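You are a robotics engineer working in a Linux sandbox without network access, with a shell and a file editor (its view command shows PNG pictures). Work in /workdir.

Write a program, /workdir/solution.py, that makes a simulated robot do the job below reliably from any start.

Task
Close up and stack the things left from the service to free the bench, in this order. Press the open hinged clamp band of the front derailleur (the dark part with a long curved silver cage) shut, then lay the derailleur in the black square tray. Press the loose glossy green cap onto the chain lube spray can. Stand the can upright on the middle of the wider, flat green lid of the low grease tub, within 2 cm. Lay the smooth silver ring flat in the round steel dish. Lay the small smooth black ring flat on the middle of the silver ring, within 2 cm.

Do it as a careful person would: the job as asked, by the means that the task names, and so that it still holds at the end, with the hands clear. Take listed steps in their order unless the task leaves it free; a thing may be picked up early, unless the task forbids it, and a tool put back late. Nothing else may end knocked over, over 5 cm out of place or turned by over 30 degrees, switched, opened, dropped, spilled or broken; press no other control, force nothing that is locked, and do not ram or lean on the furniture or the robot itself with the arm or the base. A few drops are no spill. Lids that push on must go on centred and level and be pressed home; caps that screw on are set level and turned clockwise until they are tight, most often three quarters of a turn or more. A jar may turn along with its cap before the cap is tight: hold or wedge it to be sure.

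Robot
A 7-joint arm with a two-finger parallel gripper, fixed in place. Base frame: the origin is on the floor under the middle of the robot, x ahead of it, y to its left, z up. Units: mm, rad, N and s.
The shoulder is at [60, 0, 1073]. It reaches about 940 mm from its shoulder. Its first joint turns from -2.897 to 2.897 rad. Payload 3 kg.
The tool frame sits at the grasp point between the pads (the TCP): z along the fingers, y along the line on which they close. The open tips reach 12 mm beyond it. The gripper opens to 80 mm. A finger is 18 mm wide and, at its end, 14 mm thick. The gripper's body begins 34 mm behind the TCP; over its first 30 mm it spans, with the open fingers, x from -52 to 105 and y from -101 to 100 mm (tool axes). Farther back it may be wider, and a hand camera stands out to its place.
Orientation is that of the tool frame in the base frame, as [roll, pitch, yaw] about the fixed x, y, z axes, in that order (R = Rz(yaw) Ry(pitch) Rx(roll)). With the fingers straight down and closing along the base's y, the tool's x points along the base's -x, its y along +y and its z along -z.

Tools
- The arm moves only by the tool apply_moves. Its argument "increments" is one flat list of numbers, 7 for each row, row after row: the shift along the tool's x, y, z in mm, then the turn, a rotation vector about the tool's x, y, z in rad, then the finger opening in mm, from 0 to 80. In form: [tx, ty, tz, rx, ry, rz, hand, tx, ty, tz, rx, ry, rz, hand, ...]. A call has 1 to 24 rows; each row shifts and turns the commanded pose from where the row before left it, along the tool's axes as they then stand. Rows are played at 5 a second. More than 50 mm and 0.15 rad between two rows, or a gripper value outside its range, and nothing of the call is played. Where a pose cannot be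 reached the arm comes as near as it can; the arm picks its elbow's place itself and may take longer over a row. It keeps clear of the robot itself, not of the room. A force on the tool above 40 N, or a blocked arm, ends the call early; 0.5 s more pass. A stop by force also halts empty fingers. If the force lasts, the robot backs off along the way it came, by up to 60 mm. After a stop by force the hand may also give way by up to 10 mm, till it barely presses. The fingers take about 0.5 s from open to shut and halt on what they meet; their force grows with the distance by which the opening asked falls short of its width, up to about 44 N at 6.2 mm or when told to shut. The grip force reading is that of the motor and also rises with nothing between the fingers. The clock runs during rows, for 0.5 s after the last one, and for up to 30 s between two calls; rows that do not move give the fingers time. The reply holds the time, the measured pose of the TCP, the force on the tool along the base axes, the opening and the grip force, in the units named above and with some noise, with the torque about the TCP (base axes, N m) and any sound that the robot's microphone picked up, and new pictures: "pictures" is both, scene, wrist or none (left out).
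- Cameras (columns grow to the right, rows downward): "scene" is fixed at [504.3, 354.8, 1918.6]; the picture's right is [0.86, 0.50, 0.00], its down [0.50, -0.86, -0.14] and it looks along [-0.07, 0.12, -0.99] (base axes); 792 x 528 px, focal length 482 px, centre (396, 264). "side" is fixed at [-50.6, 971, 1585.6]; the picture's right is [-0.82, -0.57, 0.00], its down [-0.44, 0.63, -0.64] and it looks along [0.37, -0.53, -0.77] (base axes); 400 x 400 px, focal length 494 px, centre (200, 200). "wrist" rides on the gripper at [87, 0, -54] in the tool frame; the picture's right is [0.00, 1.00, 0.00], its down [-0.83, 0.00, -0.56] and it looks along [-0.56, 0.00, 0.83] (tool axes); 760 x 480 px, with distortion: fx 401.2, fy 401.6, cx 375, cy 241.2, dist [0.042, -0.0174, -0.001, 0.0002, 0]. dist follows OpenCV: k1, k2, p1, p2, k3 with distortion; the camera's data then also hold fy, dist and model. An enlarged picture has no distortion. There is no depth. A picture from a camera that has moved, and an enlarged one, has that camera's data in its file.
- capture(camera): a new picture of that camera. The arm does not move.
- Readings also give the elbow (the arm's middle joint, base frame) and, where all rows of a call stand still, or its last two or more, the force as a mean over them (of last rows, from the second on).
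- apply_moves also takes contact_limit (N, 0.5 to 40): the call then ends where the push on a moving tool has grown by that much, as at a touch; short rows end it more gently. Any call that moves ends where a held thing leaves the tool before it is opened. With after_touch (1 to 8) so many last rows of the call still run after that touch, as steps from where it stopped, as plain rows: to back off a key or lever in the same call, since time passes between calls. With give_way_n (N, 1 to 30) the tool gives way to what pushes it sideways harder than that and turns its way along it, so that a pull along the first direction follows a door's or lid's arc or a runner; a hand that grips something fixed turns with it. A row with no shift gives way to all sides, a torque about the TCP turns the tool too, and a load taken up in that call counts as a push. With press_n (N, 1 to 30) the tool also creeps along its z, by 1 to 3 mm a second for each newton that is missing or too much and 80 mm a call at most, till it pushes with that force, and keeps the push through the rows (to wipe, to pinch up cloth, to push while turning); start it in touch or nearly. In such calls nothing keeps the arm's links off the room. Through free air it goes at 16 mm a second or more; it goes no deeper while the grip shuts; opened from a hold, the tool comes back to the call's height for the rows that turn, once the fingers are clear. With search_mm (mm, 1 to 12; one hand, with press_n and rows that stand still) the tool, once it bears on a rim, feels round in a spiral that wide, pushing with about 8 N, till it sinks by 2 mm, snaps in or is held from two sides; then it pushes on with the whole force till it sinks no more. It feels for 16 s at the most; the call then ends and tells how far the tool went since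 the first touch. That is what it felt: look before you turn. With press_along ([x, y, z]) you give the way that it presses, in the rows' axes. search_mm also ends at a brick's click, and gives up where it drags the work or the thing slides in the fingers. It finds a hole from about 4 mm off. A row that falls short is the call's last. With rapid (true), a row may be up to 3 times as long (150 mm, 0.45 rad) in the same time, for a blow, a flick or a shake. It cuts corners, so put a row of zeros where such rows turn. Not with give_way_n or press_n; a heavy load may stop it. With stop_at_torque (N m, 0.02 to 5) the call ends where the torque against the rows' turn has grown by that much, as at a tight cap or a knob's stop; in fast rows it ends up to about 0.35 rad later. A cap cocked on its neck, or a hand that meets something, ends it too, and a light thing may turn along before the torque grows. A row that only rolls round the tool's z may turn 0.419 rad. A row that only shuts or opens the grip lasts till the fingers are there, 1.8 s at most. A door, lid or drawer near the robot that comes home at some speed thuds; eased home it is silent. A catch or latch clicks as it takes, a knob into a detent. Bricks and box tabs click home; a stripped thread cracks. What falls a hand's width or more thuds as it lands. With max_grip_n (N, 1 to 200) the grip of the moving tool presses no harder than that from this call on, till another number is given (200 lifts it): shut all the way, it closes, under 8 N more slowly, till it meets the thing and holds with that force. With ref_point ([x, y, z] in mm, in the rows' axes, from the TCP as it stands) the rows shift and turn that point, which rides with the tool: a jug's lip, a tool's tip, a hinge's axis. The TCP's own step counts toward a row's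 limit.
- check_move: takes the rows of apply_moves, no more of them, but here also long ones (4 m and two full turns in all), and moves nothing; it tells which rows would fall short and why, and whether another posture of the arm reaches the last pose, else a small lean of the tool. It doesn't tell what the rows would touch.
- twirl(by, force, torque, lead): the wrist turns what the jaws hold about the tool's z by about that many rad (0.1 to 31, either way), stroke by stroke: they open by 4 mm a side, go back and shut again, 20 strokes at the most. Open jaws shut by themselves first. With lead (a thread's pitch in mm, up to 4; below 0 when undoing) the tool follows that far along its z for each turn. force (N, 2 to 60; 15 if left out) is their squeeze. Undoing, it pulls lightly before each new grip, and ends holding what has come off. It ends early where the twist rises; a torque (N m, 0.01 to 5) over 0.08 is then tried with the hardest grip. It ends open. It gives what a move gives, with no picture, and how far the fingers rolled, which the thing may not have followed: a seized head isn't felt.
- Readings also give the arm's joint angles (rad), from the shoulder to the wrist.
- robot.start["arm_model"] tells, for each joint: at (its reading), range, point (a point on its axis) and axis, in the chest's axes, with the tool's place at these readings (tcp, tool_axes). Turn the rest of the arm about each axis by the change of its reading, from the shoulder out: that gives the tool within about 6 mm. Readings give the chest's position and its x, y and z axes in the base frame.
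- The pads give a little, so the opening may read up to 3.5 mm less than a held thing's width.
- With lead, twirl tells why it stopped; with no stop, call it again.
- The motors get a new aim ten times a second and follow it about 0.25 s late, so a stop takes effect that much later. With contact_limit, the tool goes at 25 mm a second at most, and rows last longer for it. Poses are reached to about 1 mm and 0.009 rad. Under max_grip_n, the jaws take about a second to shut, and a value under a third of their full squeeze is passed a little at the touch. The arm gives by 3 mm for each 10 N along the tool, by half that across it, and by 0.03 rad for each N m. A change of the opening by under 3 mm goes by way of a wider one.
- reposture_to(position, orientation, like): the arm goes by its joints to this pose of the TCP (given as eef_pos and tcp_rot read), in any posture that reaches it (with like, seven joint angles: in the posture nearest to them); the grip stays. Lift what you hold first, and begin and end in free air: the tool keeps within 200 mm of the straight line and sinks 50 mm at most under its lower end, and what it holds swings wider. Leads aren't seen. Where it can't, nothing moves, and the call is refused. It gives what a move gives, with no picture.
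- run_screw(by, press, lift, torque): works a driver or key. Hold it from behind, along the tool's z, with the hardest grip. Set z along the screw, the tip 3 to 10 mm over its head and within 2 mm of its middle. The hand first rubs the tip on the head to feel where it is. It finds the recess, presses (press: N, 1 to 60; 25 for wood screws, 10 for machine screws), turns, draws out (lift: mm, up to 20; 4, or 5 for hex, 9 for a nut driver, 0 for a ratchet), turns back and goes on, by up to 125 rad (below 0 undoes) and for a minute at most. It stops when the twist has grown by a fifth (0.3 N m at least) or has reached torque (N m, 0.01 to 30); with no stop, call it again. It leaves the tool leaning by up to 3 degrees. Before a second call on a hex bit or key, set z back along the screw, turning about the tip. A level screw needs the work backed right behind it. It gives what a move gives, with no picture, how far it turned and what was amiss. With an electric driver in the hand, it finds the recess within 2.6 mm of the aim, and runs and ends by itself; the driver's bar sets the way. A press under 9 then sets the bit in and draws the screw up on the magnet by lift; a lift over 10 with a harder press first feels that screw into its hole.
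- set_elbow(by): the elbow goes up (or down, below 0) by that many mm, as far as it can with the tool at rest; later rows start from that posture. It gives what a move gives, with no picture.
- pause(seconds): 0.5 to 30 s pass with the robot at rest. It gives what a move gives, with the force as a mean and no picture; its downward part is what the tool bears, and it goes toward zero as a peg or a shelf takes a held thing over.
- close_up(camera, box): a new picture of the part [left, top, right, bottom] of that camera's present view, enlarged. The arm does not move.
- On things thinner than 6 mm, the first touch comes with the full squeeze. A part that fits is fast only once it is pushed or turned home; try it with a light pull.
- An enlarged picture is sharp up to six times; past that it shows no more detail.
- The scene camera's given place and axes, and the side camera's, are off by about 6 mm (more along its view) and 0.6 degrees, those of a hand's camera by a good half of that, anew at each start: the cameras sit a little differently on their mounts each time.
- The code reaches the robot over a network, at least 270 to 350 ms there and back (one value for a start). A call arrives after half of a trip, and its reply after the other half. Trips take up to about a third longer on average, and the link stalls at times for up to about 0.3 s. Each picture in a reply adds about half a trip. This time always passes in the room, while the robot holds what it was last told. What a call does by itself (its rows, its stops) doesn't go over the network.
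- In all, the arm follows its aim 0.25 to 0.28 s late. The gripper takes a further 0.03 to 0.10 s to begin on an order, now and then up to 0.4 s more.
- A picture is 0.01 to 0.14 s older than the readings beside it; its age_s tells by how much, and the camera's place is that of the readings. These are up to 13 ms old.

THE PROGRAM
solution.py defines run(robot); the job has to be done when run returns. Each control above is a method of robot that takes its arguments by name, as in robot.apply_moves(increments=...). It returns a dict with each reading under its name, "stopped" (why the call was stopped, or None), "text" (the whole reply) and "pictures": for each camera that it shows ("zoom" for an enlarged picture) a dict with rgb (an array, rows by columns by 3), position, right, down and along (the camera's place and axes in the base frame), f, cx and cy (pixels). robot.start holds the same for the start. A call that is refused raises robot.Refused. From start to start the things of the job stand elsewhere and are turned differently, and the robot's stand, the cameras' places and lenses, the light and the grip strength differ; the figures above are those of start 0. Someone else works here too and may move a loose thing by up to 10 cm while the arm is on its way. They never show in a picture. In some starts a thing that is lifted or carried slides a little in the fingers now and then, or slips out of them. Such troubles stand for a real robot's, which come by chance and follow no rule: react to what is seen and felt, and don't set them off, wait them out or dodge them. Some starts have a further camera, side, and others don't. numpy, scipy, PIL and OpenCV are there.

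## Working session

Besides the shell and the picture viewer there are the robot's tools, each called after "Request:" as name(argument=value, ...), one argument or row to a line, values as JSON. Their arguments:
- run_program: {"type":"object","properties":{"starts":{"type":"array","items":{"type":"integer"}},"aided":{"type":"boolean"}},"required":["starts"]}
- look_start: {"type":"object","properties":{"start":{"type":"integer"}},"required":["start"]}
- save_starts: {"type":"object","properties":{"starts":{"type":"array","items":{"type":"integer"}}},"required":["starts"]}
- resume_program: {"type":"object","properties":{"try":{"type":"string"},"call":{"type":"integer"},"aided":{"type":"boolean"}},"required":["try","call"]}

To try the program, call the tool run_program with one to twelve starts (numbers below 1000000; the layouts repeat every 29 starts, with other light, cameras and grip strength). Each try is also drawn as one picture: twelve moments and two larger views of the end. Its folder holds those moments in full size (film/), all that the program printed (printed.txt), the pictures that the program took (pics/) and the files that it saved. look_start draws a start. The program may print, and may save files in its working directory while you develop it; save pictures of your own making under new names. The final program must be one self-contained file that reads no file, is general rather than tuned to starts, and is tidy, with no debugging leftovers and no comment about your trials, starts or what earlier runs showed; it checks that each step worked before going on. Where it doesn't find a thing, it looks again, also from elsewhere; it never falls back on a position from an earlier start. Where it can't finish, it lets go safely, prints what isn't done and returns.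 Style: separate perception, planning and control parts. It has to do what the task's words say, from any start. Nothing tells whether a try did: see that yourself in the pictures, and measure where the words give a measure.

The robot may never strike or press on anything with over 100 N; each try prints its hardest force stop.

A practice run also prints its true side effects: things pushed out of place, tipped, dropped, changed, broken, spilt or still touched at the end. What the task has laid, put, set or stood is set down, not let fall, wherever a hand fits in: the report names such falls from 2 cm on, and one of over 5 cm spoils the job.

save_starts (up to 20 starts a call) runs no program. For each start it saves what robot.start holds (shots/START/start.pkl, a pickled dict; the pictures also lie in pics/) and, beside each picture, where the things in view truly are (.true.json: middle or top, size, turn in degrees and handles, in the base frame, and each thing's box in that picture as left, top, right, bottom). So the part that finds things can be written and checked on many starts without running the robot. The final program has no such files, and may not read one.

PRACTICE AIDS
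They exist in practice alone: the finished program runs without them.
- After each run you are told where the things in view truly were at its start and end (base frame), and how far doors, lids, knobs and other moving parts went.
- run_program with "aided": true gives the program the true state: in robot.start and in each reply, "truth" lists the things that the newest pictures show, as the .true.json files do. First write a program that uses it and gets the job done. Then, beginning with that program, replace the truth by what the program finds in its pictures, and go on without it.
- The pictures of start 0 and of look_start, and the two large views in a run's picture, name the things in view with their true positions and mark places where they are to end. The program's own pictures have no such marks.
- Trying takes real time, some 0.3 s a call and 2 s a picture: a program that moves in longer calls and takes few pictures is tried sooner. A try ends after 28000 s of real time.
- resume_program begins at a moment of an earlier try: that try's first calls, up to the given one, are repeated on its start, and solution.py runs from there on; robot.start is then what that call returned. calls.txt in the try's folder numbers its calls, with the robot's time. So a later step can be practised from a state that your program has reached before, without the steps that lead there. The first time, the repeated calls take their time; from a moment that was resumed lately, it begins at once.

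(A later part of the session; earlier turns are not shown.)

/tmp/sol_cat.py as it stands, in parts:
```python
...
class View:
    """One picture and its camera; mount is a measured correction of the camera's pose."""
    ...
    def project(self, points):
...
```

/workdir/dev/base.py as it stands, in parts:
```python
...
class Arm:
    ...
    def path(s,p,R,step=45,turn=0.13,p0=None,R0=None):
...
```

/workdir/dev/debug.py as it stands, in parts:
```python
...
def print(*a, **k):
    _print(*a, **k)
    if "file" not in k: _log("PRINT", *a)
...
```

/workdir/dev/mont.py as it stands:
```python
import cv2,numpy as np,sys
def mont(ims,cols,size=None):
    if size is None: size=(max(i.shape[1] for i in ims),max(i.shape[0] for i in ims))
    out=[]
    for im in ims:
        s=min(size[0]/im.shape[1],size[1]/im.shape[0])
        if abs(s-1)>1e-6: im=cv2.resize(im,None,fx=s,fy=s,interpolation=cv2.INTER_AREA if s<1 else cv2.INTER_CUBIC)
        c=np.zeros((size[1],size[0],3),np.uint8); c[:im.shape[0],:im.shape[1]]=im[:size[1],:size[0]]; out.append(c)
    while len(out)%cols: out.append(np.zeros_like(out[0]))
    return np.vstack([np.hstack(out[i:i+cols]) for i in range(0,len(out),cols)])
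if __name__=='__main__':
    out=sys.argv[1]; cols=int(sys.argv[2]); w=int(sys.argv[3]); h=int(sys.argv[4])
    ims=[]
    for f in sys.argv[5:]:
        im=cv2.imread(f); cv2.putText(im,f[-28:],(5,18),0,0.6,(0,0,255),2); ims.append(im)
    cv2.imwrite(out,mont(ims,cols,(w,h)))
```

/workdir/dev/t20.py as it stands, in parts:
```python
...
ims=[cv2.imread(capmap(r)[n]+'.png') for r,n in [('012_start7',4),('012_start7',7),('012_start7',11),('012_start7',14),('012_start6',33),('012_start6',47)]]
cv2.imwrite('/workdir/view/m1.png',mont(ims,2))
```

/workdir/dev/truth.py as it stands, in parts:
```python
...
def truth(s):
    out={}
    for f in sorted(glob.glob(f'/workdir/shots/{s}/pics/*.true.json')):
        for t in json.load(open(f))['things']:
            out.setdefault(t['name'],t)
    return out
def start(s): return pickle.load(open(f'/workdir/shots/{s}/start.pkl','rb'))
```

```bash
cd /workdir && cat src/p2_planning.py
```

```text
# ======================================================================================
# Planning: what the arm reaches, what the hand clears, and how things are held and placed
# ======================================================================================

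FINGER_TIP, PALM = 12.0, 34.0
CLUTTER_HEIGHT, TRAVEL_HEIGHT, REACH = 45.0, 265.0, 1000.0
BEARINGS = np.radians(np.arange(0, 360, 15))


def tool_axes(bearing, lean=0.0):
    """Fingers down, the camera's side towards the bearing; lean tips the fingers that way."""
    return about_z(bearing) @ rot([0.0, -lean, 0.0]) @ np.diag([1.0, -1.0, -1.0])


class ArmModel:
    """The arm's joints: which tool poses it reaches with its elbow up, and the ways between them."""

    def __init__(self, start):
        model, chest = start["arm_model"], np.array(start["chest position"])
        self.angles, self.limits = np.array(model["at"]), np.array(model["range"])
        self.points, self.axes = np.array(model["point"]) + chest, [unit(a) for a in model["axis"]]
        self.tool = Pose(np.array(model["tcp"]) + chest, np.array(model["tool_axes"]).T)
        self.shoulder, self.middle_roll = self.points[0], self.limits[6].mean()

    def forward(self, angles):
        """The tool's pose, and a point on and the direction of each joint's axis."""
        moved, points, axes = Pose(), [], []
        for point, axis, change in zip(self.points, self.axes, angles - self.angles):
            points.append(moved.world(point))
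            axes.append(moved.R @ axis)
            turn = rot(axis * change)
            moved = moved @ Pose(point - turn @ point, turn)
        return moved @ self.tool, np.array(points), np.array(axes)

    def solve(self, pose):
        """Joint angles for a tool pose with the upper arm unturned, or None."""
        _, azimuth, _, _, _, roll = self.split(pose)
        angles = np.array([azimuth, 0.5, 0.0, 1.7, 0.0, 0.8, roll])
        low, high = self.limits[:, 0] + 0.08, self.limits[:, 1] - 0.08
        low[3], low[5] = 0.6, 0.12
        for _ in range(25):
            tool, points, axes = self.forward(angles)
            error = np.append((pose.p - tool.p) / 300, cv2.Rodrigues(pose.R @ tool.R.T)[0])
            if np.linalg.norm(error) < 2e-3:
                return angles
            jacobian = np.vstack([np.cross(axes, tool.p - points).T / 300, axes.T]) * [1, 1, 0, 1, 1, 1, 1]
            step = jacobian.T @ np.linalg.solve(jacobian @ jacobian.T + 1e-3 * np.eye(6), error)
            angles = np.clip(angles + step * min(1.0, 0.5 / np.abs(step).max()), low, high)
        return None

    def strain(self, pose):
        """A cost that grows as the pose takes the joints near their ends; infinite beyond them."""
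        q = self.solve(pose)
        if q is None:
            return math.inf
        excess = [1.5 * (abs(q[6] - self.middle_roll) - 1.9), 5 * (1.1 - q[3]), 3 * (0.5 - q[5]), abs(q[4]) - 0.8]
        return float(np.sum(np.maximum(excess, 0) ** 2))

    def split(self, pose):
        """A tool pose as radius, azimuth, height, two angles of lean and the wrist's roll."""
        x, y, _ = pose.p - self.shoulder
        azimuth = math.atan2(y, x)
        R = about_z(-azimuth) @ pose.R
        lean = swing(-UP, R[:, 2])
        roll = math.pi - Pose(R=rot(-lean) @ R).yaw
        return np.array([math.hypot(x, y), azimuth, pose.p[2], *lean[:2], wrap(roll - self.middle_roll) + self.middle_roll])

    def join(self, parts):
        radius, azimuth, z, lean_x, lean_y, roll = parts
        R = about_z(azimuth) @ rot([lean_x, lean_y, 0.0]) @ tool_axes(math.pi - roll)
        return Pose(self.shoulder + radius * heading(azimuth), R).at_height(z)

    def between(self, start, end, shares):
        a, b = self.split(start), self.split(end)
        return [self.join(a + (b - a) * share) for share in shares]

    def leg(self, start, end, pace):
        """Poses from start to end, at most pace apart, that ease in and out."""
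        marks = self.between(start, end, np.linspace(0, 1, 7))
        shift, turn = 6 * np.max([a.gap(b) for a, b in zip(marks, marks[1:])], axis=0)
        count = max(1, math.ceil(math.pi / 2 * max(shift / pace, turn / 0.14)))
        return self.between(start, end, (1 - np.cos(np.arange(1, count + 1) * math.pi / count)) / 2)

    def leaned_out(self, pose, angle):
        """The pose with the fingers tipped away from the shoulder, which adds to the reach."""
        return pose.turned(angle * heading(self.split(pose)[1] - math.pi / 2), pose.p)


class Hold:
    """A thing in the hand: its shape, its pose in the tool's frame, and where it was taken."""

    def __init__(self, shape, pose, origin=None):
        self.shape, self.pose, self.origin = shape, pose, origin

    def tool_for(self, thing):
        return thing @ self.pose.inverse()


def hand_boxes(opening):
    """The hand as boxes (low corner, high corner) in the tool's frame: fingers, then the rest."""
    fingers = [(hull.min(0), hull.max(0)) for hull in finger_hulls(opening)]
    body = [((-33, -102, -105), (33, 102, -PALM)), ((-54, -40, -105), (0, 40, -PALM - 4)),
            ((0, -50, -95), (106, 50, -PALM)), ((-55, -55, -215), (55, 55, -105)), ((-95, -95, -330), (95, 95, -165))]
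    return np.array(fingers + body, float)


def box_distances(boxes, points):
    """The distance from each box to each point."""
    beyond = np.maximum(np.maximum(boxes[:, :1] - points, points - boxes[:, 1:]), 0)
    return np.linalg.norm(beyond, axis=2)


def round_grips(shape, leans):
    """Ways to hold an upright round thing from above: (cost, TCP in the thing's frame)."""
    grips = []
    for lean in leans:
        depth = min(23.0, (PALM - 4 - 32 * math.sin(lean)) / math.cos(lean))
        lowest = FINGER_TIP * math.cos(lean) + 9 * math.sin(lean) + 1.5
        grips.append((4 * lean, Pose([0, 0, max(shape.height - depth, lowest)], tool_axes(0, lean))))
    return grips


CLAMP_SIDES = [tool_axes(math.pi / 2), tool_axes(-math.pi / 2)]
GRIPS = {DERAILLEUR: [(0.0, Pose([HINGE[0], -14, 24], R)) for R in CLAMP_SIDES],
         CAP: round_grips(CAP, [0, 0.15, 0.3, 0.42, 0.54, 0.66]),
         CAPPED_CAN: round_grips(CAPPED_CAN, [0, 0.15, 0.3, 0.42, 0.54, 0.66]),
         SILVER_RING: round_grips(SILVER_RING, [0, 0.15]), BLACK_RING: round_grips(BLACK_RING, [0, 0.15])}
GRIP_WIDTH = {DERAILLEUR: BAND_WIDTH, CAP: 65.0, CAPPED_CAN: 65.0, SILVER_RING: 44.2, BLACK_RING: 34.7}
SAG = {DERAILLEUR: 20.0}  # Its body may swing down about the band's hinge while it is carried.
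GRIP_PLAY = {DERAILLEUR: 10.0, CAP: 15.0, CAPPED_CAN: 15.0, SILVER_RING: 14.0, BLACK_RING: 14.0}


def band_stroke():
    """TCP points (derailleur's frame) at which the shut fingers swing the band nearly shut.

    The fingers' near edge first pushes the lug over the top; their far edge then bears on the bow.
    """
    lug = [Pose(HINGE, rot([a, 0, 0])).world([0, 39, 4]) + [0, -9, 12.5] for a in np.radians(np.arange(100, 39, -5))]
    bow = [Pose(HINGE, rot([-a, 0, 0])).world([0, 11, 28.5]) + [0, 9, 12.5] for a in np.radians(np.arange(5, 36, 5))]
    return [lug[0] - [0, 7.5, 0.7]] + lug + bow


BAND_PRESSED = BAND_CENTRE + UP * (BAND_RADIUS + 12.8)


class Planner:
    """Chooses tool poses and routes from what is known of the bench."""

    def __init__(self, model, bench):
        self.model, self.bench = model, bench

    def surroundings(self, near, reach, without=()):
        skins = [pose.world(shape.skin) for shape, pose in self.bench.poses.items()
                 if shape not in without and flat_distance(pose.p, near) < reach + shape.radius]
        return np.vstack(skins + [np.full((1, 3), 1e5)])

    def crowding(self, tool, opening, without, litter=None):
        """A cost for how near the hand comes to other things, at a pose and on the way down to it."""
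        boxes, points = hand_boxes(opening), self.surroundings(tool.p, 350, without)
        gap = min(box_distances(boxes, tool.raised(rise).local(points)).min() for rise in (0, 40, 90, 150))
        cost = math.inf if gap < 1.5 else 6 * max(0.0, 1 - gap / 35) ** 3
        if litter is not None and len(litter):
            gaps = box_distances(boxes[[0, 2]], tool.local(level(litter[:, :2], tool.p[2]))).min(0)
            cost += min(3.0, 0.2 * np.maximum(0, 1 - gaps / 10).sum())
        return cost

    def best(self, options, start, opening, without, litter=None):
        """The cheapest of the options (cost, tool pose, ...), with its whole cost first."""
        roll = self.model.split(start)[5]
        ranked = sorted([(option[0] + 0.15 * abs(self.model.split(option[1])[5] - roll), k)
                         for k, option in enumerate(options)])
        best = (math.inf,)
        for cost, k in ranked:
            tool = options[k][1]
            for extra in (lambda: self.model.strain(tool), lambda: self.crowding(tool, opening, without, litter),
                          lambda: self.model.strain(tool.at_height(max(tool.p[2], self.bench.height + TRAVEL_HEIGHT)))):
                if cost < best[0]:
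                    cost += extra()
            if cost < best[0]:
                best = (cost, *options[k][1:])
        return best

    def leaning(self, tools, costs=None):
        """Options for tool poses that may be tipped a little where the arm is short of reach."""
        return [(cost + 25 * angle, self.model.leaned_out(tool, angle))
                for tool, cost in zip(tools, costs or [0.0] * len(tools)) for angle in (0.0, 0.08, 0.16)]

    def pick(self, shape, grip, start, litter=None):
        """The cost and the tool pose for taking the thing with this grip."""
        pose = self.bench.poses[shape]
        if isinstance(shape, Turned):
            options = [(0.0, Pose(pose.p, about_z(bearing)) @ grip) for bearing in BEARINGS]
        else:
            options = self.leaning([pose @ grip])
        return self.best(options, start, GRIP_WIDTH[shape] + GRIP_PLAY[shape], [shape], litter)

    def centred(self, hold, target, rise, start):
        """The cost and the tool pose for setting a round thing on the target's middle."""
        pose = self.bench.poses[target]
        options = [(0.0, hold.tool_for(Pose(pose.p + UP * rise, about_z(bearing)))) for bearing in BEARINGS]
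        return self.best(options, start, GRIP_WIDTH[hold.shape] + GRIP_PLAY[hold.shape], [hold.shape, target])

    def in_tray(self, hold, wheels, start):
        """The cost and the tool pose for laying the derailleur on a free part of the tray's floor."""
        tray = self.bench.poses[TRAY]
        fingers = hold.pose.local(lattice([-10, 10], [-32, -14, 14, 32], [0]))
        low = np.vstack([DERAILLEUR.skin[DERAILLEUR.skin[:, 2] < 1], fingers, lattice([0, 12], [-36, -18, 0, 18], [0])])
        high = DERAILLEUR.skin[DERAILLEUR.skin[:, 2] > 30]
        body = hold.pose.local(np.vstack([lattice([-33, 33], [-102, 102], [0]), lattice([106], [-50, 50], [0])]))
        places = lattice(np.arange(-45, 46, 5), np.arange(-60, 61, 5), [0])
        nearest = cKDTree(np.vstack([wheels[:, :2], [[1e4, 1e4]]]))
        tools, costs = [], []
        for turn in np.radians(np.arange(0, 360, 10)):
            foot, cage, hand = (places[:, None, :2] + (part @ about_z(turn).T)[:, :2] for part in (low, high, body))
            cost = (np.maximum(np.abs(foot) - TRAY_INSIDE + 10, 0).max((1, 2)) * 1.0
                    + np.maximum(9 - nearest.query(foot)[0], 0).sum(1) * 0.3
                    + np.maximum(np.abs(cage) - TRAY_INSIDE - 4, 0).max((1, 2)) * 0.06
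                    + np.maximum(np.abs(hand) - TRAY_INSIDE - 35, 0).max((1, 2)) * 0.02
                    + np.linalg.norm(places, axis=1) * 0.01)
            ranges = np.linalg.norm((tray.world(places + about_z(turn) @ hold.pose.inverse().p) - self.model.shoulder)[:, :2], axis=1)
            for k in {cost.argmin(), (cost + np.maximum(ranges - 765, 0) * 0.1).argmin()}:
                tools.append(hold.tool_for(tray @ Pose(places[k] + UP * TRAY_FLOOR, about_z(turn))))
                costs.append(cost[k])
        return self.best(self.leaning(tools, costs), start, GRIP_WIDTH[DERAILLEUR] + 10, [DERAILLEUR, TRAY])

    def back(self, hold, start):
        """The cost and the tool pose for setting a held thing down where it was taken."""
        turns = BEARINGS if isinstance(hold.shape, Turned) else [0.0]
        options = [(0.0, hold.tool_for(hold.origin @ Pose(R=about_z(turn)))) for turn in turns]
        return self.best(options, start, GRIP_WIDTH[hold.shape] + GRIP_PLAY[hold.shape], [hold.shape])

    def lookout(self, goal, rise, hold):
        """The pose for a last look from above the goal; a leaning hand looks past its load."""
        sideways = goal.axis * [1, 1, 0] if hold else np.zeros(3)
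        return goal.raised(rise).shifted(-130 * sideways * (np.linalg.norm(sideways) > 0.1))

    def grip(self, shape, place, start):
        """The grip that serves best both for taking the thing and for the given way of placing it."""
        best, best_cost = None, math.inf
        for cost, grip in GRIPS[shape]:
            if cost < best_cost:
                cost += self.pick(shape, grip, start)[0]
            if cost < best_cost:
                cost += place(Hold(shape, grip.inverse()))[0]
            if cost < best_cost:
                best, best_cost = grip, cost
        return best

    def band_press(self, start):
        """The cost and the tool pose at which the stroke on the band begins."""
        pose = self.bench.poses[DERAILLEUR]
        return self.best(self.leaning([pose @ Pose(band_stroke()[0], R) for R in CLAMP_SIDES]), start, 0, [DERAILLEUR])

    def viewpoint(self, point, camera, sight, axes, higher=0):
        """The tool pose at travel height from which the point lies along sight (camera's frame)."""
        line = axes @ camera.R @ unit(sight)
        pose = Pose(point - axes @ camera.p, axes)
        height = max(self.bench.height + TRAVEL_HEIGHT, point[2] + 170) + higher
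        return pose.shifted(line * (height - pose.p[2]) / line[2])

    def view_of(self, point, camera, start, held):
        """The cost and a tool pose from which the hand camera sees the point; held things stay level."""
        if held:
            axes = [(0.0, about_z(bearing) @ start.R) for bearing in BEARINGS]
        else:
            axes = [(2 * abs(lean), tool_axes(bearing, lean)) for bearing in BEARINGS for lean in (0, 0.3, -0.25)]
        sight = [0, -0.35 if held else -0.1, 1]
        return self.best([(cost, self.viewpoint(point, camera, sight, R)) for cost, R in axes], start, 80, self.bench.poses)

    def calibration_views(self, point, camera):
        """Tool poses that show a point of the bench under well different rolls, leans and ranges."""
        back = self.model.split(Pose(point, tool_axes(0)))[1] + math.pi
        poses = []
        for roll, lean, aside, higher in ((-2.6, 0.5, 0.0, 0), (-1.4, 0.0, 0.4, 0), (1.3, 0.25, -0.4, 0),
                                          (0.0, 0.0, -0.3, 130), (0.0, 0.0, 0.1, 0)):
            trials = [self.viewpoint(point, camera, [aside, -0.1, 1], tool_axes(back - roll * share, lean), higher)
                      for share in (1.0, 0.8, 0.6, 0.4)]
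            poses += [pose for pose in trials if self.model.strain(pose) < 1][:1]
        return poses

    def sweep(self):
        """Points that together cover the bench within reach, nearest to the known things first."""
        points = [self.model.shoulder * [1, 1, 0] + radius * heading(azimuth) + UP * self.bench.height
                  for radius in (480, 760) for azimuth in np.arange(-1.5, 1.9, 240 / radius)]
        known = [pose.p for pose in self.bench.poses.values()] or [points[0]]
        return sorted(points, key=lambda point: min(flat_distance(point, other) for other in known))

    def crossing_height(self, start, goal, opening, hold):
        """The height at which the hand goes across: high when empty, low but clear with a load."""
        height = max(start.p[2], goal.p[2])
        if hold is None:
            return max(height, self.bench.height + TRAVEL_HEIGHT)
        way = self.model.between(start, goal, np.linspace(0, 1, 4 + int(flat_distance(start.p, goal.p) / 25)))
        load = hold.pose.world(np.vstack([hold.shape.hull, hold.shape.hull - UP * SAG.get(hold.shape, 5.0)]))
        boxes = np.vstack([hand_boxes(opening), [[load.min(0), load.max(0)]]])
        sunk = max(pose.p[2] - pose.world(load)[:, 2].min() for pose in way)
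        height = max(height, self.bench.height + CLUTTER_HEIGHT + sunk)
        points = self.surroundings(start.p, 2000, [hold.shape])
        while min(box_distances(boxes, pose.at_height(height).local(points)).min() for pose in way) < 9:
            height += 10
        return height
```

```bash
cd /workdir && cat src/p3_control.py src/p4_job.py
```

```text
# ======================================================================================
# Control: moving the arm, looking with its camera, taking things and setting them down
# ======================================================================================

FREE_PACE, CARRY_PACE, GUARDED_PACE, TOUCH_PACE = 42.0, 25.0, 4.5, 1.5  # mm a row


class Setback(Exception):
    """Something went otherwise than planned; the step may be tried again."""


class Missing(Exception):
    """A thing of the job was not found anywhere."""


class Arm:
    """The robot's moves, each reckoned from the pose that it last reported."""

    def __init__(self, robot, model):
        self.robot, self.model, self.jaws = robot, model, 80.0
        self.read(robot.start)

    def read(self, reply):
        self.reply, self.opening = reply, reply["opening"]
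        self.pose = Pose(reply["eef_pos"], Rotation.from_euler("xyz", reply["tcp_rot"]).as_matrix())

    def play(self, poses, limit=None):
        """Go through the poses. With a force limit, tells whether a touch ended the move."""
        rows = [[*a.local(b.p), *rotvec(a.R.T @ b.R), self.jaws] for a, b in zip([self.pose] + poses, poses)]
        options = {"contact_limit": limit} if limit else {}
        for k in range(0, len(rows), 24):
            self.read(self.robot.apply_moves(increments=np.ravel(rows[k:k + 24]).tolist(), **options))
            stopped = self.reply["stopped"]
            if stopped and limit and "force" in stopped:
                return True
            if stopped:
                raise Setback(stopped)
        if self.pose.gap(poses[-1])[0] > 15:
            raise Setback("the arm fell short of its aim")
        return False

    def move(self, goal, pace):
        if np.max(np.array(self.pose.gap(goal)) / [0.5, 0.005]) > 1:
            self.play(self.model.leg(self.pose, goal, pace))

    def feel(self, goal, limit, pace=GUARDED_PACE):
        """Go slowly to the goal or to a touch; tells whether it touched."""
        shift, turn = self.pose.gap(goal)
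        count = max(1, math.ceil(shift / pace), math.ceil(turn / 0.05))
        return self.play(self.model.between(self.pose, goal, np.arange(1, count + 1) / count), limit)

    def creep(self, goal):
        """Go slowly to a goal in free air."""
        if self.feel(goal, 7.0) and self.feel(goal, 7.0):
            raise Setback("the hand met something on its way")

    def settle(self, goal):
        """Creep to the goal, and correct what is left of the error."""
        for _ in range(3):
            self.creep(goal)
            if np.max(np.array(self.pose.gap(goal)) / [1.0, 0.01]) < 1:
                break

    def set_jaws(self, opening):
        self.jaws = min(float(opening), 80.0)
        self.play([self.pose] * 3)

    def weight(self):
        self.read(self.robot.pause(seconds=2.0))
        return -self.reply["force"][2]

    def heard(self, sound):
        return any(line.startswith("heard") and sound in line for line in self.reply["text"].splitlines())


class Handler:
    """Finds things with the cameras, and takes and places them under the hand camera's eye."""

    def __init__(self, robot):
        self.robot, self.bench = robot, Bench()
        self.model = ArmModel(robot.start)
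        self.planner, self.arm = Planner(self.model, self.bench), Arm(robot, self.model)
        self.camera = self.arm.pose.inverse() @ View(robot.start["pictures"]["wrist"]).given
        self.fixed_cameras = [name for name in ("scene", "side") if name in robot.start["pictures"]]
        self.mount, self.hold = None, None
        self.view, self.view_reply, self.found_in = None, None, {}

    # ------------------------------------------------------------------------ moving

    def travel(self, goal):
        """Go up, across and down to the goal; down by feel where something near stands higher."""
        arm, pace = self.arm, CARRY_PACE if self.hold else FREE_PACE
        if flat_distance(arm.pose.p, goal.p) > 15 or arm.pose.gap(goal)[1] > 0.2:
            height = self.planner.crossing_height(arm.pose, goal, arm.opening, self.hold)
            arm.move(arm.pose.at_height(height), pace)
            arm.move(goal.at_height(height), pace)
        near = self.planner.surroundings(goal.p, 220)[:-1]
        clear = near[:, 2].max() + 25 if len(near) else 0
        if goal.p[2] < min(clear, arm.pose.p[2]):
            arm.move(goal.at_height(min(clear, arm.pose.p[2])), CARRY_PACE)
            arm.creep(goal)
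        else:
            arm.move(goal, CARRY_PACE if goal.p[2] < arm.pose.p[2] else pace)
        self.check_hold()

    def rise(self):
        self.travel(self.arm.pose.at_height(max(self.arm.pose.p[2], self.bench.height + TRAVEL_HEIGHT)))

    @staticmethod
    def chosen(plan, what):
        if math.isinf(plan[0]):
            raise Setback(f"the arm has no clear way to {what}")
        return plan[1]

    # ------------------------------------------------------------------------ looking

    def look(self):
        """The hand camera's picture from here, with the fingers and what they hold left out."""
        if self.view_reply is not self.arm.reply:
            view = View(self.robot.capture(camera="wrist")["pictures"]["wrist"], self.mount)
            tool = view.given @ self.camera.inverse()
            for hull in finger_hulls(self.arm.opening):
                view.hide(tool.world(hull))
            if self.hold:
                held = tool @ self.hold.pose
                if isinstance(self.hold.shape, Turned):
                    held = held_pose(view, self.hold.shape, held, tool)
                    self.hold.pose = tool.inverse() @ held
                for part in self.hold.shape.parts:
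                    view.hide(held.world(part))
            self.view, self.view_reply = view, self.arm.reply
        return self.view

    def aim_camera(self, point):
        """Bring the point into view; tells whether the arm could."""
        plan = self.planner.view_of(point, self.camera, self.arm.pose, self.hold)
        if not math.isinf(plan[0]):
            self.travel(plan[1])
        return not math.isinf(plan[0])

    def survey(self, shapes):
        """Note where the start's pictures show the things, and calibrate the hand camera."""
        views = [View(self.robot.start["pictures"][name]) for name in ("scene", "wrist")]
        for shape in shapes:
            for view in views:
                leads = self.bench.leads(view, shape, self.model.shoulder, REACH)
                if leads and leads[0].match + leads[0].score > 1.25:
                    self.bench.poses[shape] = leads[0].pose
                    break
        for point in [pose.p for pose in self.bench.poses.values()][:3] + self.planner.sweep()[:2]:
            views = []
            for pose in self.planner.calibration_views(point, self.camera):
                self.travel(pose)
                views.append(self.look())
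            result = calibrate(views, point)
            if result:
                self.mount = result[0]
                self.bench.set_height(result[1])
                return
        raise Setback("the hand camera could not be calibrated")

    def places_to_look(self, shape):
        """Where it was last seen, then where the fixed cameras show it, then everywhere."""
        if shape in self.bench.poses:
            yield self.bench.poses[shape].p
        for _ in range(2):
            for name in self.fixed_cameras:
                view = View(self.robot.capture(camera=name)["pictures"][name])
                for lead in self.bench.leads(view, shape, self.model.shoulder, REACH)[:2]:
                    yield lead.pose.p
            self.aim_camera(max(self.planner.sweep()[:12], key=lambda point: flat_distance(point, self.arm.pose.p)))
        yield from self.planner.sweep()

    def in_view(self, shape):
        """Whether the camera, from where it is, has the whole of the thing's known place near it."""
        if shape not in self.bench.poses:
            return False
        points = (self.arm.pose @ self.camera).local(self.bench.poses[shape].world(shape.hull))
        slopes = points[:, :2] / np.maximum(points[:, 2:], 1)
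        return points[:, 2].max() < 480 and np.all(np.abs(slopes + [0, 0.13]) < [0.8, 0.42])

    def see(self, shape, around):
        pose = self.bench.recognise(self.look(), shape, around, 170)
        if pose is not None:
            self.found_in[shape] = self.view
        return pose

    def find(self, shape):
        """The thing's pose, from a fresh picture of the hand camera."""
        pose = self.see(shape, self.bench.poses[shape].p) if self.in_view(shape) else None
        places = self.places_to_look(shape)
        while pose is None:
            point = next(places, None)
            if point is None:
                raise Missing(f"the {shape.name} was not found")
            if self.aim_camera(point + UP * shape.height / 2):
                pose = self.see(shape, point)
        return pose

    def approach(self, shape, plan, rise):
        """Hover over the planned tool pose, and give that pose as it is after a last look."""
        for _ in range(5):
            expected, goal = self.bench.poses[shape], self.chosen(plan(), f"the {shape.name}")
            held = self.hold.pose if self.hold else Pose()
            self.travel(self.planner.lookout(goal, rise, self.hold))
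            seen = self.bench.recognise(self.look(), shape, expected.p, 130)
            if seen is not None:
                slide = held @ self.hold.pose.inverse() if self.hold else Pose()
                fitted = seen @ expected.inverse() @ goal @ slide
                if np.max(np.array(fitted.gap(goal)) / [10, 0.12]) < 1:
                    return fitted
            if seen is None or flat_distance(seen.p, expected.p) > 10:
                self.find(shape)
        raise Setback(f"the {shape.name} was not where it had just been seen")

    # ------------------------------------------------------------------------ handling

    def litter_around(self, shape):
        pose = self.bench.poses[shape]
        view = copy.copy(self.found_in[shape])
        view.usable = view.usable.copy()
        view.hide(pose.world(shape.hull), 6)
        return clutter(view, pose.p + UP * 4, 80)

    def take(self, shape, place, rise):
        """Take the thing with a grip that also suits the way of placing it."""
        arm = self.arm
        self.find(shape)
        grip = self.planner.grip(shape, place, arm.pose)
        if grip is None:
            raise Setback(f"the arm cannot both take and place the {shape.name}")
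        arm.jaws = min(80.0, GRIP_WIDTH[shape] + GRIP_PLAY[shape])
        goal = self.approach(shape, lambda: self.planner.pick(shape, grip, arm.pose, self.litter_around(shape)), rise)
        arm.settle(goal.raised(grip.p[2] if shape.height < 20 else 28))
        if arm.feel(goal, 6.0, 3.0):
            if arm.pose.p[2] > goal.p[2] + 3.5:
                raise Setback(f"the fingers met something on their way to the {shape.name}")
            arm.move(arm.pose.raised(1.0), TOUCH_PACE)
        arm.set_jaws(0)
        if abs(arm.opening - GRIP_WIDTH[shape]) > 4:
            raise Setback(f"the fingers did not close on the {shape.name}")
        held = arm.pose.inverse() @ self.bench.poses.pop(shape)
        held = held.shifted([0, grip.inverse().p[1] - held.p[1], 0])
        if isinstance(shape, Turned):
            held.R = rot(swing(grip.R[2], held.axis)) @ grip.R.T
        self.hold = Hold(shape, held, arm.pose @ held)
        arm.move(arm.pose.raised(15), GUARDED_PACE)
        self.check_hold()

    def check_hold(self):
        if self.hold and self.arm.opening < GRIP_WIDTH[self.hold.shape] - 8:
            raise Setback(f"the {self.hold.shape.name} left the fingers")

    def set_down(self, goal):
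        """Lower the held thing till it rests at about the goal; that also levels one that sags."""
        sag = SAG.get(self.hold.shape, 0.0)
        self.arm.settle(goal.raised(12 + sag))
        for _ in range(3):
            touched = self.arm.feel(goal.raised(-12), 9.0 if sag else 4.0, TOUCH_PACE)
            self.check_hold()
            if touched and self.arm.pose.p[2] < goal.p[2] + 5:
                return
        raise Setback(f"the {self.hold.shape.name} did not come to rest where it should")

    def let_go(self, rise):
        """Open the fingers a little, note where the thing is, and draw the hand up."""
        arm, hold = self.arm, self.hold
        self.note(hold.shape, arm.pose @ hold.pose)
        self.hold = None
        arm.set_jaws(GRIP_WIDTH[hold.shape] + GRIP_PLAY[hold.shape])
        arm.move(arm.pose.raised(30), GUARDED_PACE * 2)
        self.travel(arm.pose.raised(rise - 30))

    def note(self, shape, pose):
        """Take the thing to stand upright under this pose until it is seen again."""
        upright = Pose(pose.p, None if isinstance(shape, Turned) else about_z(pose.yaw))
        self.bench.poses[shape] = upright.at_height(self.bench.rest_height(shape, pose.p))

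    def put(self, target, place, rise, retreat):
        """Carry the held thing to the target, set it down as place plans it, and let go."""
        goal = self.approach(target, lambda: place(self.hold), rise)
        self.travel(goal.raised(rise))
        self.set_down(goal)
        self.let_go(retreat)

    def recover(self):
        """After a setback: put back what is still held, open the fingers and rise."""
        arm, hold = self.arm, self.hold
        if hold:
            arm.weight()
            if arm.opening > GRIP_WIDTH[hold.shape] - 8:
                self.put_back()
            else:
                self.note(hold.shape, arm.pose @ hold.pose)
                self.hold = None
        elif arm.jaws == 0 and arm.opening > 2:
            arm.set_jaws(arm.opening + 10)
        self.rise()

    def put_back(self):
        """Set the held thing down where it was taken, or failing that where it is."""
        arm = self.arm
        try:
            goal = self.chosen(self.planner.back(self.hold, arm.pose), "where the thing was taken")
            self.travel(goal.raised(45))
        except Setback:
            goal = arm.pose.raised(self.bench.height - (arm.pose @ self.hold.pose).p[2])
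        arm.feel(goal.raised(-10), 5.0, 3.0)
        self.let_go(60)


# ======================================================================================
# The job: each step, the check that it holds, and their order
# ======================================================================================

TRIES = 5


class Job:
    def __init__(self, robot):
        self.handler = Handler(robot)
        self.arm, self.planner, self.bench = self.handler.arm, self.handler.planner, self.handler.bench
        self.steps = [("press the clamp band shut", self.shut_band, self.band_is_shut),
                      ("lay the derailleur in the tray", self.lay_derailleur, self.derailleur_is_in_tray),
                      ("press the cap onto the can", self.press_cap, self.cap_is_on),
                      ("stand the can on the grease tub", self.stand_can, self.can_is_on_tub),
                      ("lay the silver ring in the dish", self.lay_silver_ring, self.silver_ring_is_in_dish),
                      ("lay the black ring on the silver ring", self.lay_black_ring, self.black_ring_is_on_silver)]
        self.done = set()

    # ------------------------------------------------------------------------ the steps

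    def shut_band(self):
        handler, arm = self.handler, self.arm
        handler.find(DERAILLEUR)
        arm.jaws = 0.0
        start = handler.approach(DERAILLEUR, lambda: self.planner.band_press(arm.pose), 55)
        pose = self.bench.poses[DERAILLEUR]
        arm.settle(start)
        arm.play([Pose(pose.world(point), start.R) for point in band_stroke()[1:]], 15.0)
        pressed = Pose(pose.world(BAND_PRESSED), start.R)
        arm.move(arm.pose.raised(10), GUARDED_PACE)
        arm.creep(pressed.raised(10))
        touched = arm.feel(pressed.raised(-7), 10.0, 1.0)
        height = arm.pose.p[2] - pressed.p[2]
        handler.travel(arm.pose.raised(80))
        if not touched or abs(height) > 3:
            raise Setback("the fingers did not come to rest on the shut band")

    def lay_derailleur(self):
        def place(hold):
            tray = self.bench.poses[TRAY]
            wheels = tray.local(clutter(self.handler.found_in[TRAY], tray.p + UP * 9, 125))
            return self.planner.in_tray(hold, wheels[np.all(np.abs(wheels[:, :2]) < np.array(TRAY_INSIDE) - 10, 1)], self.arm.pose)

        self.handler.find(TRAY)
        self.handler.take(DERAILLEUR, place, 90)
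        self.handler.put(TRAY, place, 60, 120)

    def centring_on(self, target, rise):
        return lambda hold: self.planner.centred(hold, target, rise, self.arm.pose)

    def press_cap(self):
        handler, arm, place = self.handler, self.arm, self.centring_on(CAN, CAP_SEAT)
        handler.find(CAN)
        handler.take(CAP, place, 60)
        seat = handler.approach(CAN, lambda: place(handler.hold), 48)
        handler.travel(seat.raised(48))
        arm.settle(seat.raised(42))
        unladen = arm.weight()
        handler.set_down(seat)
        for force in (15.0, 25.0, 33.0):
            arm.feel(seat.raised(-15), force, 1.0)
            if arm.heard("snap") or self.can_comes_along(seat, unladen):
                break
        else:
            raise Setback("the cap did not go home")
        del self.bench.poses[CAN]
        handler.hold = Hold(CAPPED_CAN, handler.hold.pose @ Pose(-UP * CAP_SEAT))
        handler.let_go(70)

    def can_comes_along(self, seat, unladen):
        """Try the cap with a light pull: when it is fast, the hand bears the can's weight."""
        self.arm.move(seat.raised(6), TOUCH_PACE)
        fast = self.arm.weight() > unladen + 1.4
        self.arm.feel(seat.raised(-8), 5.0, 1.0)
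        return fast

    def stand_can(self):
        self.stack(CAPPED_CAN, TUB, TUB.height, 25, 70)

    def lay_silver_ring(self):
        self.stack(SILVER_RING, DISH, DISH_FLOOR, 75, 110)

    def lay_black_ring(self):
        self.stack(BLACK_RING, SILVER_RING, SILVER_RING.height, 55, 100)

    def stack(self, shape, target, top, rise, retreat):
        place = self.centring_on(target, top)
        self.handler.find(target)
        self.handler.take(shape, place, 55)
        self.handler.put(target, place, rise, retreat)

    # ------------------------------------------------------------------------ the checks

    def band_is_shut(self):
        pose = self.handler.find(DERAILLEUR)
        return band_opening(self.handler.view, pose) < math.radians(25)

    def derailleur_is_in_tray(self):
        pose, tray = self.handler.find(DERAILLEUR), self.bench.poses.get(TRAY)
        return tray is not None and bool(np.all(np.abs(tray.local(pose.p)[:2]) < np.array(TRAY_INSIDE) - 15))

    def cap_is_on(self):
        return self.handler.find(CAPPED_CAN) is not None

    def rests_on(self, shape, target, within):
        pose, under = self.handler.find(shape), self.bench.poses[target]
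        return flat_distance(pose.p, under.p) < within and pose.p[2] > under.p[2] + 5

    def can_is_on_tub(self):
        return self.rests_on(CAPPED_CAN, TUB, 10)

    def silver_ring_is_in_dish(self):
        return self.rests_on(SILVER_RING, DISH, 35)

    def black_ring_is_on_silver(self):
        return self.rests_on(BLACK_RING, SILVER_RING, 6)

    # ------------------------------------------------------------------------ the order

    def carry_out(self, name, step, holds):
        """Do a step till its check holds."""
        for _ in range(TRIES):
            try:
                step()
                if holds():
                    self.done.add(name)
                    return
                print(f"{name}: it does not hold yet")
            except Setback as setback:
                print(f"{name}: {setback}")
                self.handler.recover()
        raise Setback(f"could not {name}")

    def work(self):
        self.handler.survey([DERAILLEUR, TRAY, CAN, CAP, TUB, SILVER_RING, DISH, BLACK_RING])
        for name, step, holds in self.steps:
            self.carry_out(name, step, holds)
        self.handler.rise()


def run(robot):
    job = Job(robot)
    try:
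        job.work()
    except (Setback, Missing, robot.Refused) as reason:
        print(f"Stopping: {reason}")
        job.handler.recover()
    left = [name for name, _, _ in job.steps if name not in job.done]
    print("Not done: " + "; ".join(left) if left else "All steps are done.")
```

```bash
cd /workdir && cat dev/truth.py dev/lib.py dev/sum.py && python -c "
import sys; sys.path.insert(0,'dev')
from truth import *
t=truth(0)
for k in (t.values() if isinstance(t,dict) else t): print({a:b for a,b in k.items() if a not in('box','handles')})
" | cut -c1-260
```

```text
import json,glob,pickle,numpy as np
def truth(s):
    out={}
    for f in sorted(glob.glob(f'/workdir/shots/{s}/pics/*.true.json')):
        for t in json.load(open(f))['things']:
            out.setdefault(t['name'],t)
    return out
def start(s): return pickle.load(open(f'/workdir/shots/{s}/start.pkl','rb'))
import glob,json,pickle,sys,time
_src=''.join(open(f).read() for f in sorted(glob.glob('/workdir/src/p*.py')))
open('/tmp/sol_cat.py','w').write(_src)
exec(compile(_src,'/tmp/sol_cat.py','exec'))
from mont import mont
def pic(path):
    d=json.load(open(path+'.json')); d['rgb']=np.ascontiguousarray(cv2.imread(path+'.png')[:,:,::-1]); return d
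def pkl(run,n):
    return list(pickle.load(open(f'/workdir/runs/{run}/{n}.pkl','rb'))['pictures'].values())[0]
def draw(view,items,crop=None,size=None):
    im=np.ascontiguousarray(view.rgb[:,:,::-1]).copy(); k=1
    allp=[]
    for shape,pose in items:
        P,_=shape.edges(pose.local(view.pose.p)); allp.append(view.project(pose.world(P)))
    o=np.zeros(2)
    if crop and allp:
        a=np.vstack(allp); c=(a.min(0)+a.max(0))/2; h=max((a.max(0)-a.min(0)).max()*crop/2,20); o=c-h; k=size/(2*h)
        im=cv2.warpAffine(im,np.array([[k,0,-o[0]*k],[0,k,-o[1]*k]]),(size,size),flags=cv2.INTER_CUBIC)
    for uv in allp:
        for u,v in (uv-o)*k:
            if abs(u)<1e4 and abs(v)<1e4: cv2.circle(im,(int(round(u*16)),int(round(v*16))),12,(0,0,255),-1,cv2.LINE_AA,4)
    return im
import sys,re,glob
for pat in sys.argv[1:]:
  for d in sorted(glob.glob('/workdir/runs/%s*'%pat)):
    print('==',d.split('/')[-1]); last=''; prev=None
    for l in open(d+'/log.txt'):
        l=l.rstrip(); m=re.search(r'#\d+',l)
        if m: last=m.group()
        show=any(k in l for k in ('PRINT','NOT','STOP','TRUTH-','calibrate','reach',' end'))
        if 'heard' in l and 'snap' not in l: show=True
        if ' seen ' in l and 'NOT' not in l:
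            mt=float(re.search(r'match (\S+)',l).group(1)); e=re.search(r'err \[(\S+) (\S+)\]',l)
            show|= mt<0.7 or bool(e and abs(complex(float(e.group(1)),float(e.group(2))))>3.5)
        if ' held ' in l and 'shift' in l:
            v=[float(x) for x in re.search(r'shift \[(.*?)\]',l).group(1).split()]; t=float(re.search(r'turn (\S+)',l).group(1))
            show|= max(map(abs,v))>3 or t>0.05 or float(l.split()[-1])<0.5
        if ' plan ' in l and False: show=True
        if 'gear tray' in l and 'TRUTH' in l and '763.0]' in l: show=False
        if 'band truth' in l and last and int(last[1:])>36: show=True
        if '   band ' in l and 'truth' not in l and not l.endswith(' 0'): show=True
        m=re.search(r'HELD true-tool \[(.*?)\] true-belief \[(.*?)\] tilt (\d+)/(\d+)',l)
        if m:
            cur=[float(x) for x in m.group(1).split()]+[float(m.group(3))-float(m.group(4))]
            if prev and max(abs(a-b) for a,b in zip(cur,prev))>2.5 and 'touch' not in l: show=True
            prev=cur
        elif re.match(r' *\d+ #\d+ apply',l): prev=None
        if show: print(last.ljust(5),re.sub(r' +',' ',re.sub(r'q \[.*?\]','',l))[:230])
{'name': 'derailleur clamp band', 'centre': [569.0, 411.0, 798.0], 'moves': 'turns', 'axis': [-0.69, 0.72, 0.0], 'pivot': [560.0, 402.0, 777.0], 'now': 100.0, 'shut_open': [0.0, 100.0]}
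{'name': 'front derailleur', 'centre': [525.0, 406.0, 778.0], 'size': [71.0, 106.0, 37.0], 'yaw': 134.0, 'tilt': 0, 'foot_top_z': [760.0, 797.0]}
{'name': 'gear tray', 'top': [728.0, 289.0, 763.0], 'size': [146.0, 176.0], 'yaw': 64.0}
{'name': 'chain lube can', 'centre': [312.0, 670.0, 841.0], 'size': [66.0, 66.0, 162.0], 'yaw': 77.0, 'tilt': 0, 'foot_top_z': [760.0, 921.0]}
{'name': 'grease tub lid', 'centre': [237.0, 746.0, 802.0], 'size': [86.0, 86.0, 14.0], 'yaw': -45.0, 'tilt': 0, 'foot_top_z': [795.0, 809.0]}
{'name': 'headset cup', 'centre': [462.0, 552.0, 766.0], 'size': [45.0, 45.0, 12.0], 'yaw': 40.0, 'tilt': 0, 'foot_top_z': [760.0, 772.0]}
{'name': 'parts dish', 'top': [295.0, 491.0, 774.0], 'size': [94.0, 94.0], 'yaw': 46.0}
{'name': 'headset spacer', 'centre': [405.0, 384.0, 765.0], 'size': [35.0, 35.0, 10.0], 'yaw': 177.0, 'tilt': 0, 'foot_top_z': [760.0, 770.0]}
{'name': 'steel parts dish', 'centre': [295.0, 491.0, 781.0], 'size': [150.0, 146.0, 42.0], 'yaw': 46.0, 'tilt': 0, 'foot_top_z': [760.0, 802.0]}
{'name': 'lid', 'centre': [156.0, 636.0, 783.0], 'size': [66.0, 66.0, 46.0], 'yaw': -45.0, 'tilt': 0, 'foot_top_z': [760.0, 805.0]}
```

```bash
cd /workdir && cat dev/mont.py && python - <<'E'
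import sys; sys.path.insert(0,'dev')
from lib import *
from truth import *
ims=[]
for s in (0,1,3,5,9,10):
    st=start(s); v=View(st['pictures']['scene']); t=truth(s)
    im=np.ascontiguousarray(v.rgb[:,:,::-1]).copy()
    def c(n): return np.array(t[n].get('centre',t[n].get('top')))
    for a,b in [('front derailleur','gear tray'),('lid','chain lube can'),('chain lube can','grease tub lid'),('headset cup','parts dish'),('headset spacer','parts dish')]:
        try:
            p=v.project(np.array([[*c(a)[:2],760],[*c(b)[:2],760]])).astype(int); cv2.line(im,tuple(p[0]),tuple(p[1]),(0,0,255),1)
        except KeyError: pass
    cv2.putText(im,str(s),(10,30),0,1,(0,255,255),2)
    ims.append(im)
cv2.imwrite('view/m1.png',np.vstack([np.hstack(ims[i:i+2]) for i in (0,2,4)]))
E
```

```text
import cv2,numpy as np,sys
def mont(ims,cols,size=None):
    if size is None: size=(max(i.shape[1] for i in ims),max(i.shape[0] for i in ims))
    out=[]
    for im in ims:
        s=min(size[0]/im.shape[1],size[1]/im.shape[0])
        if abs(s-1)>1e-6: im=cv2.resize(im,None,fx=s,fy=s,interpolation=cv2.INTER_AREA if s<1 else cv2.INTER_CUBIC)
        c=np.zeros((size[1],size[0],3),np.uint8); c[:im.shape[0],:im.shape[1]]=im[:size[1],:size[0]]; out.append(c)
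    while len(out)%cols: out.append(np.zeros_like(out[0]))
    return np.vstack([np.hstack(out[i:i+cols]) for i in range(0,len(out),cols)])
if __name__=='__main__':
    out=sys.argv[1]; cols=int(sys.argv[2]); w=int(sys.argv[3]); h=int(sys.argv[4])
    ims=[]
    for f in sys.argv[5:]:
        im=cv2.imread(f); cv2.putText(im,f[-28:],(5,18),0,0.6,(0,0,255),2); ims.append(im)
    cv2.imwrite(out,mont(ims,cols,(w,h)))
```

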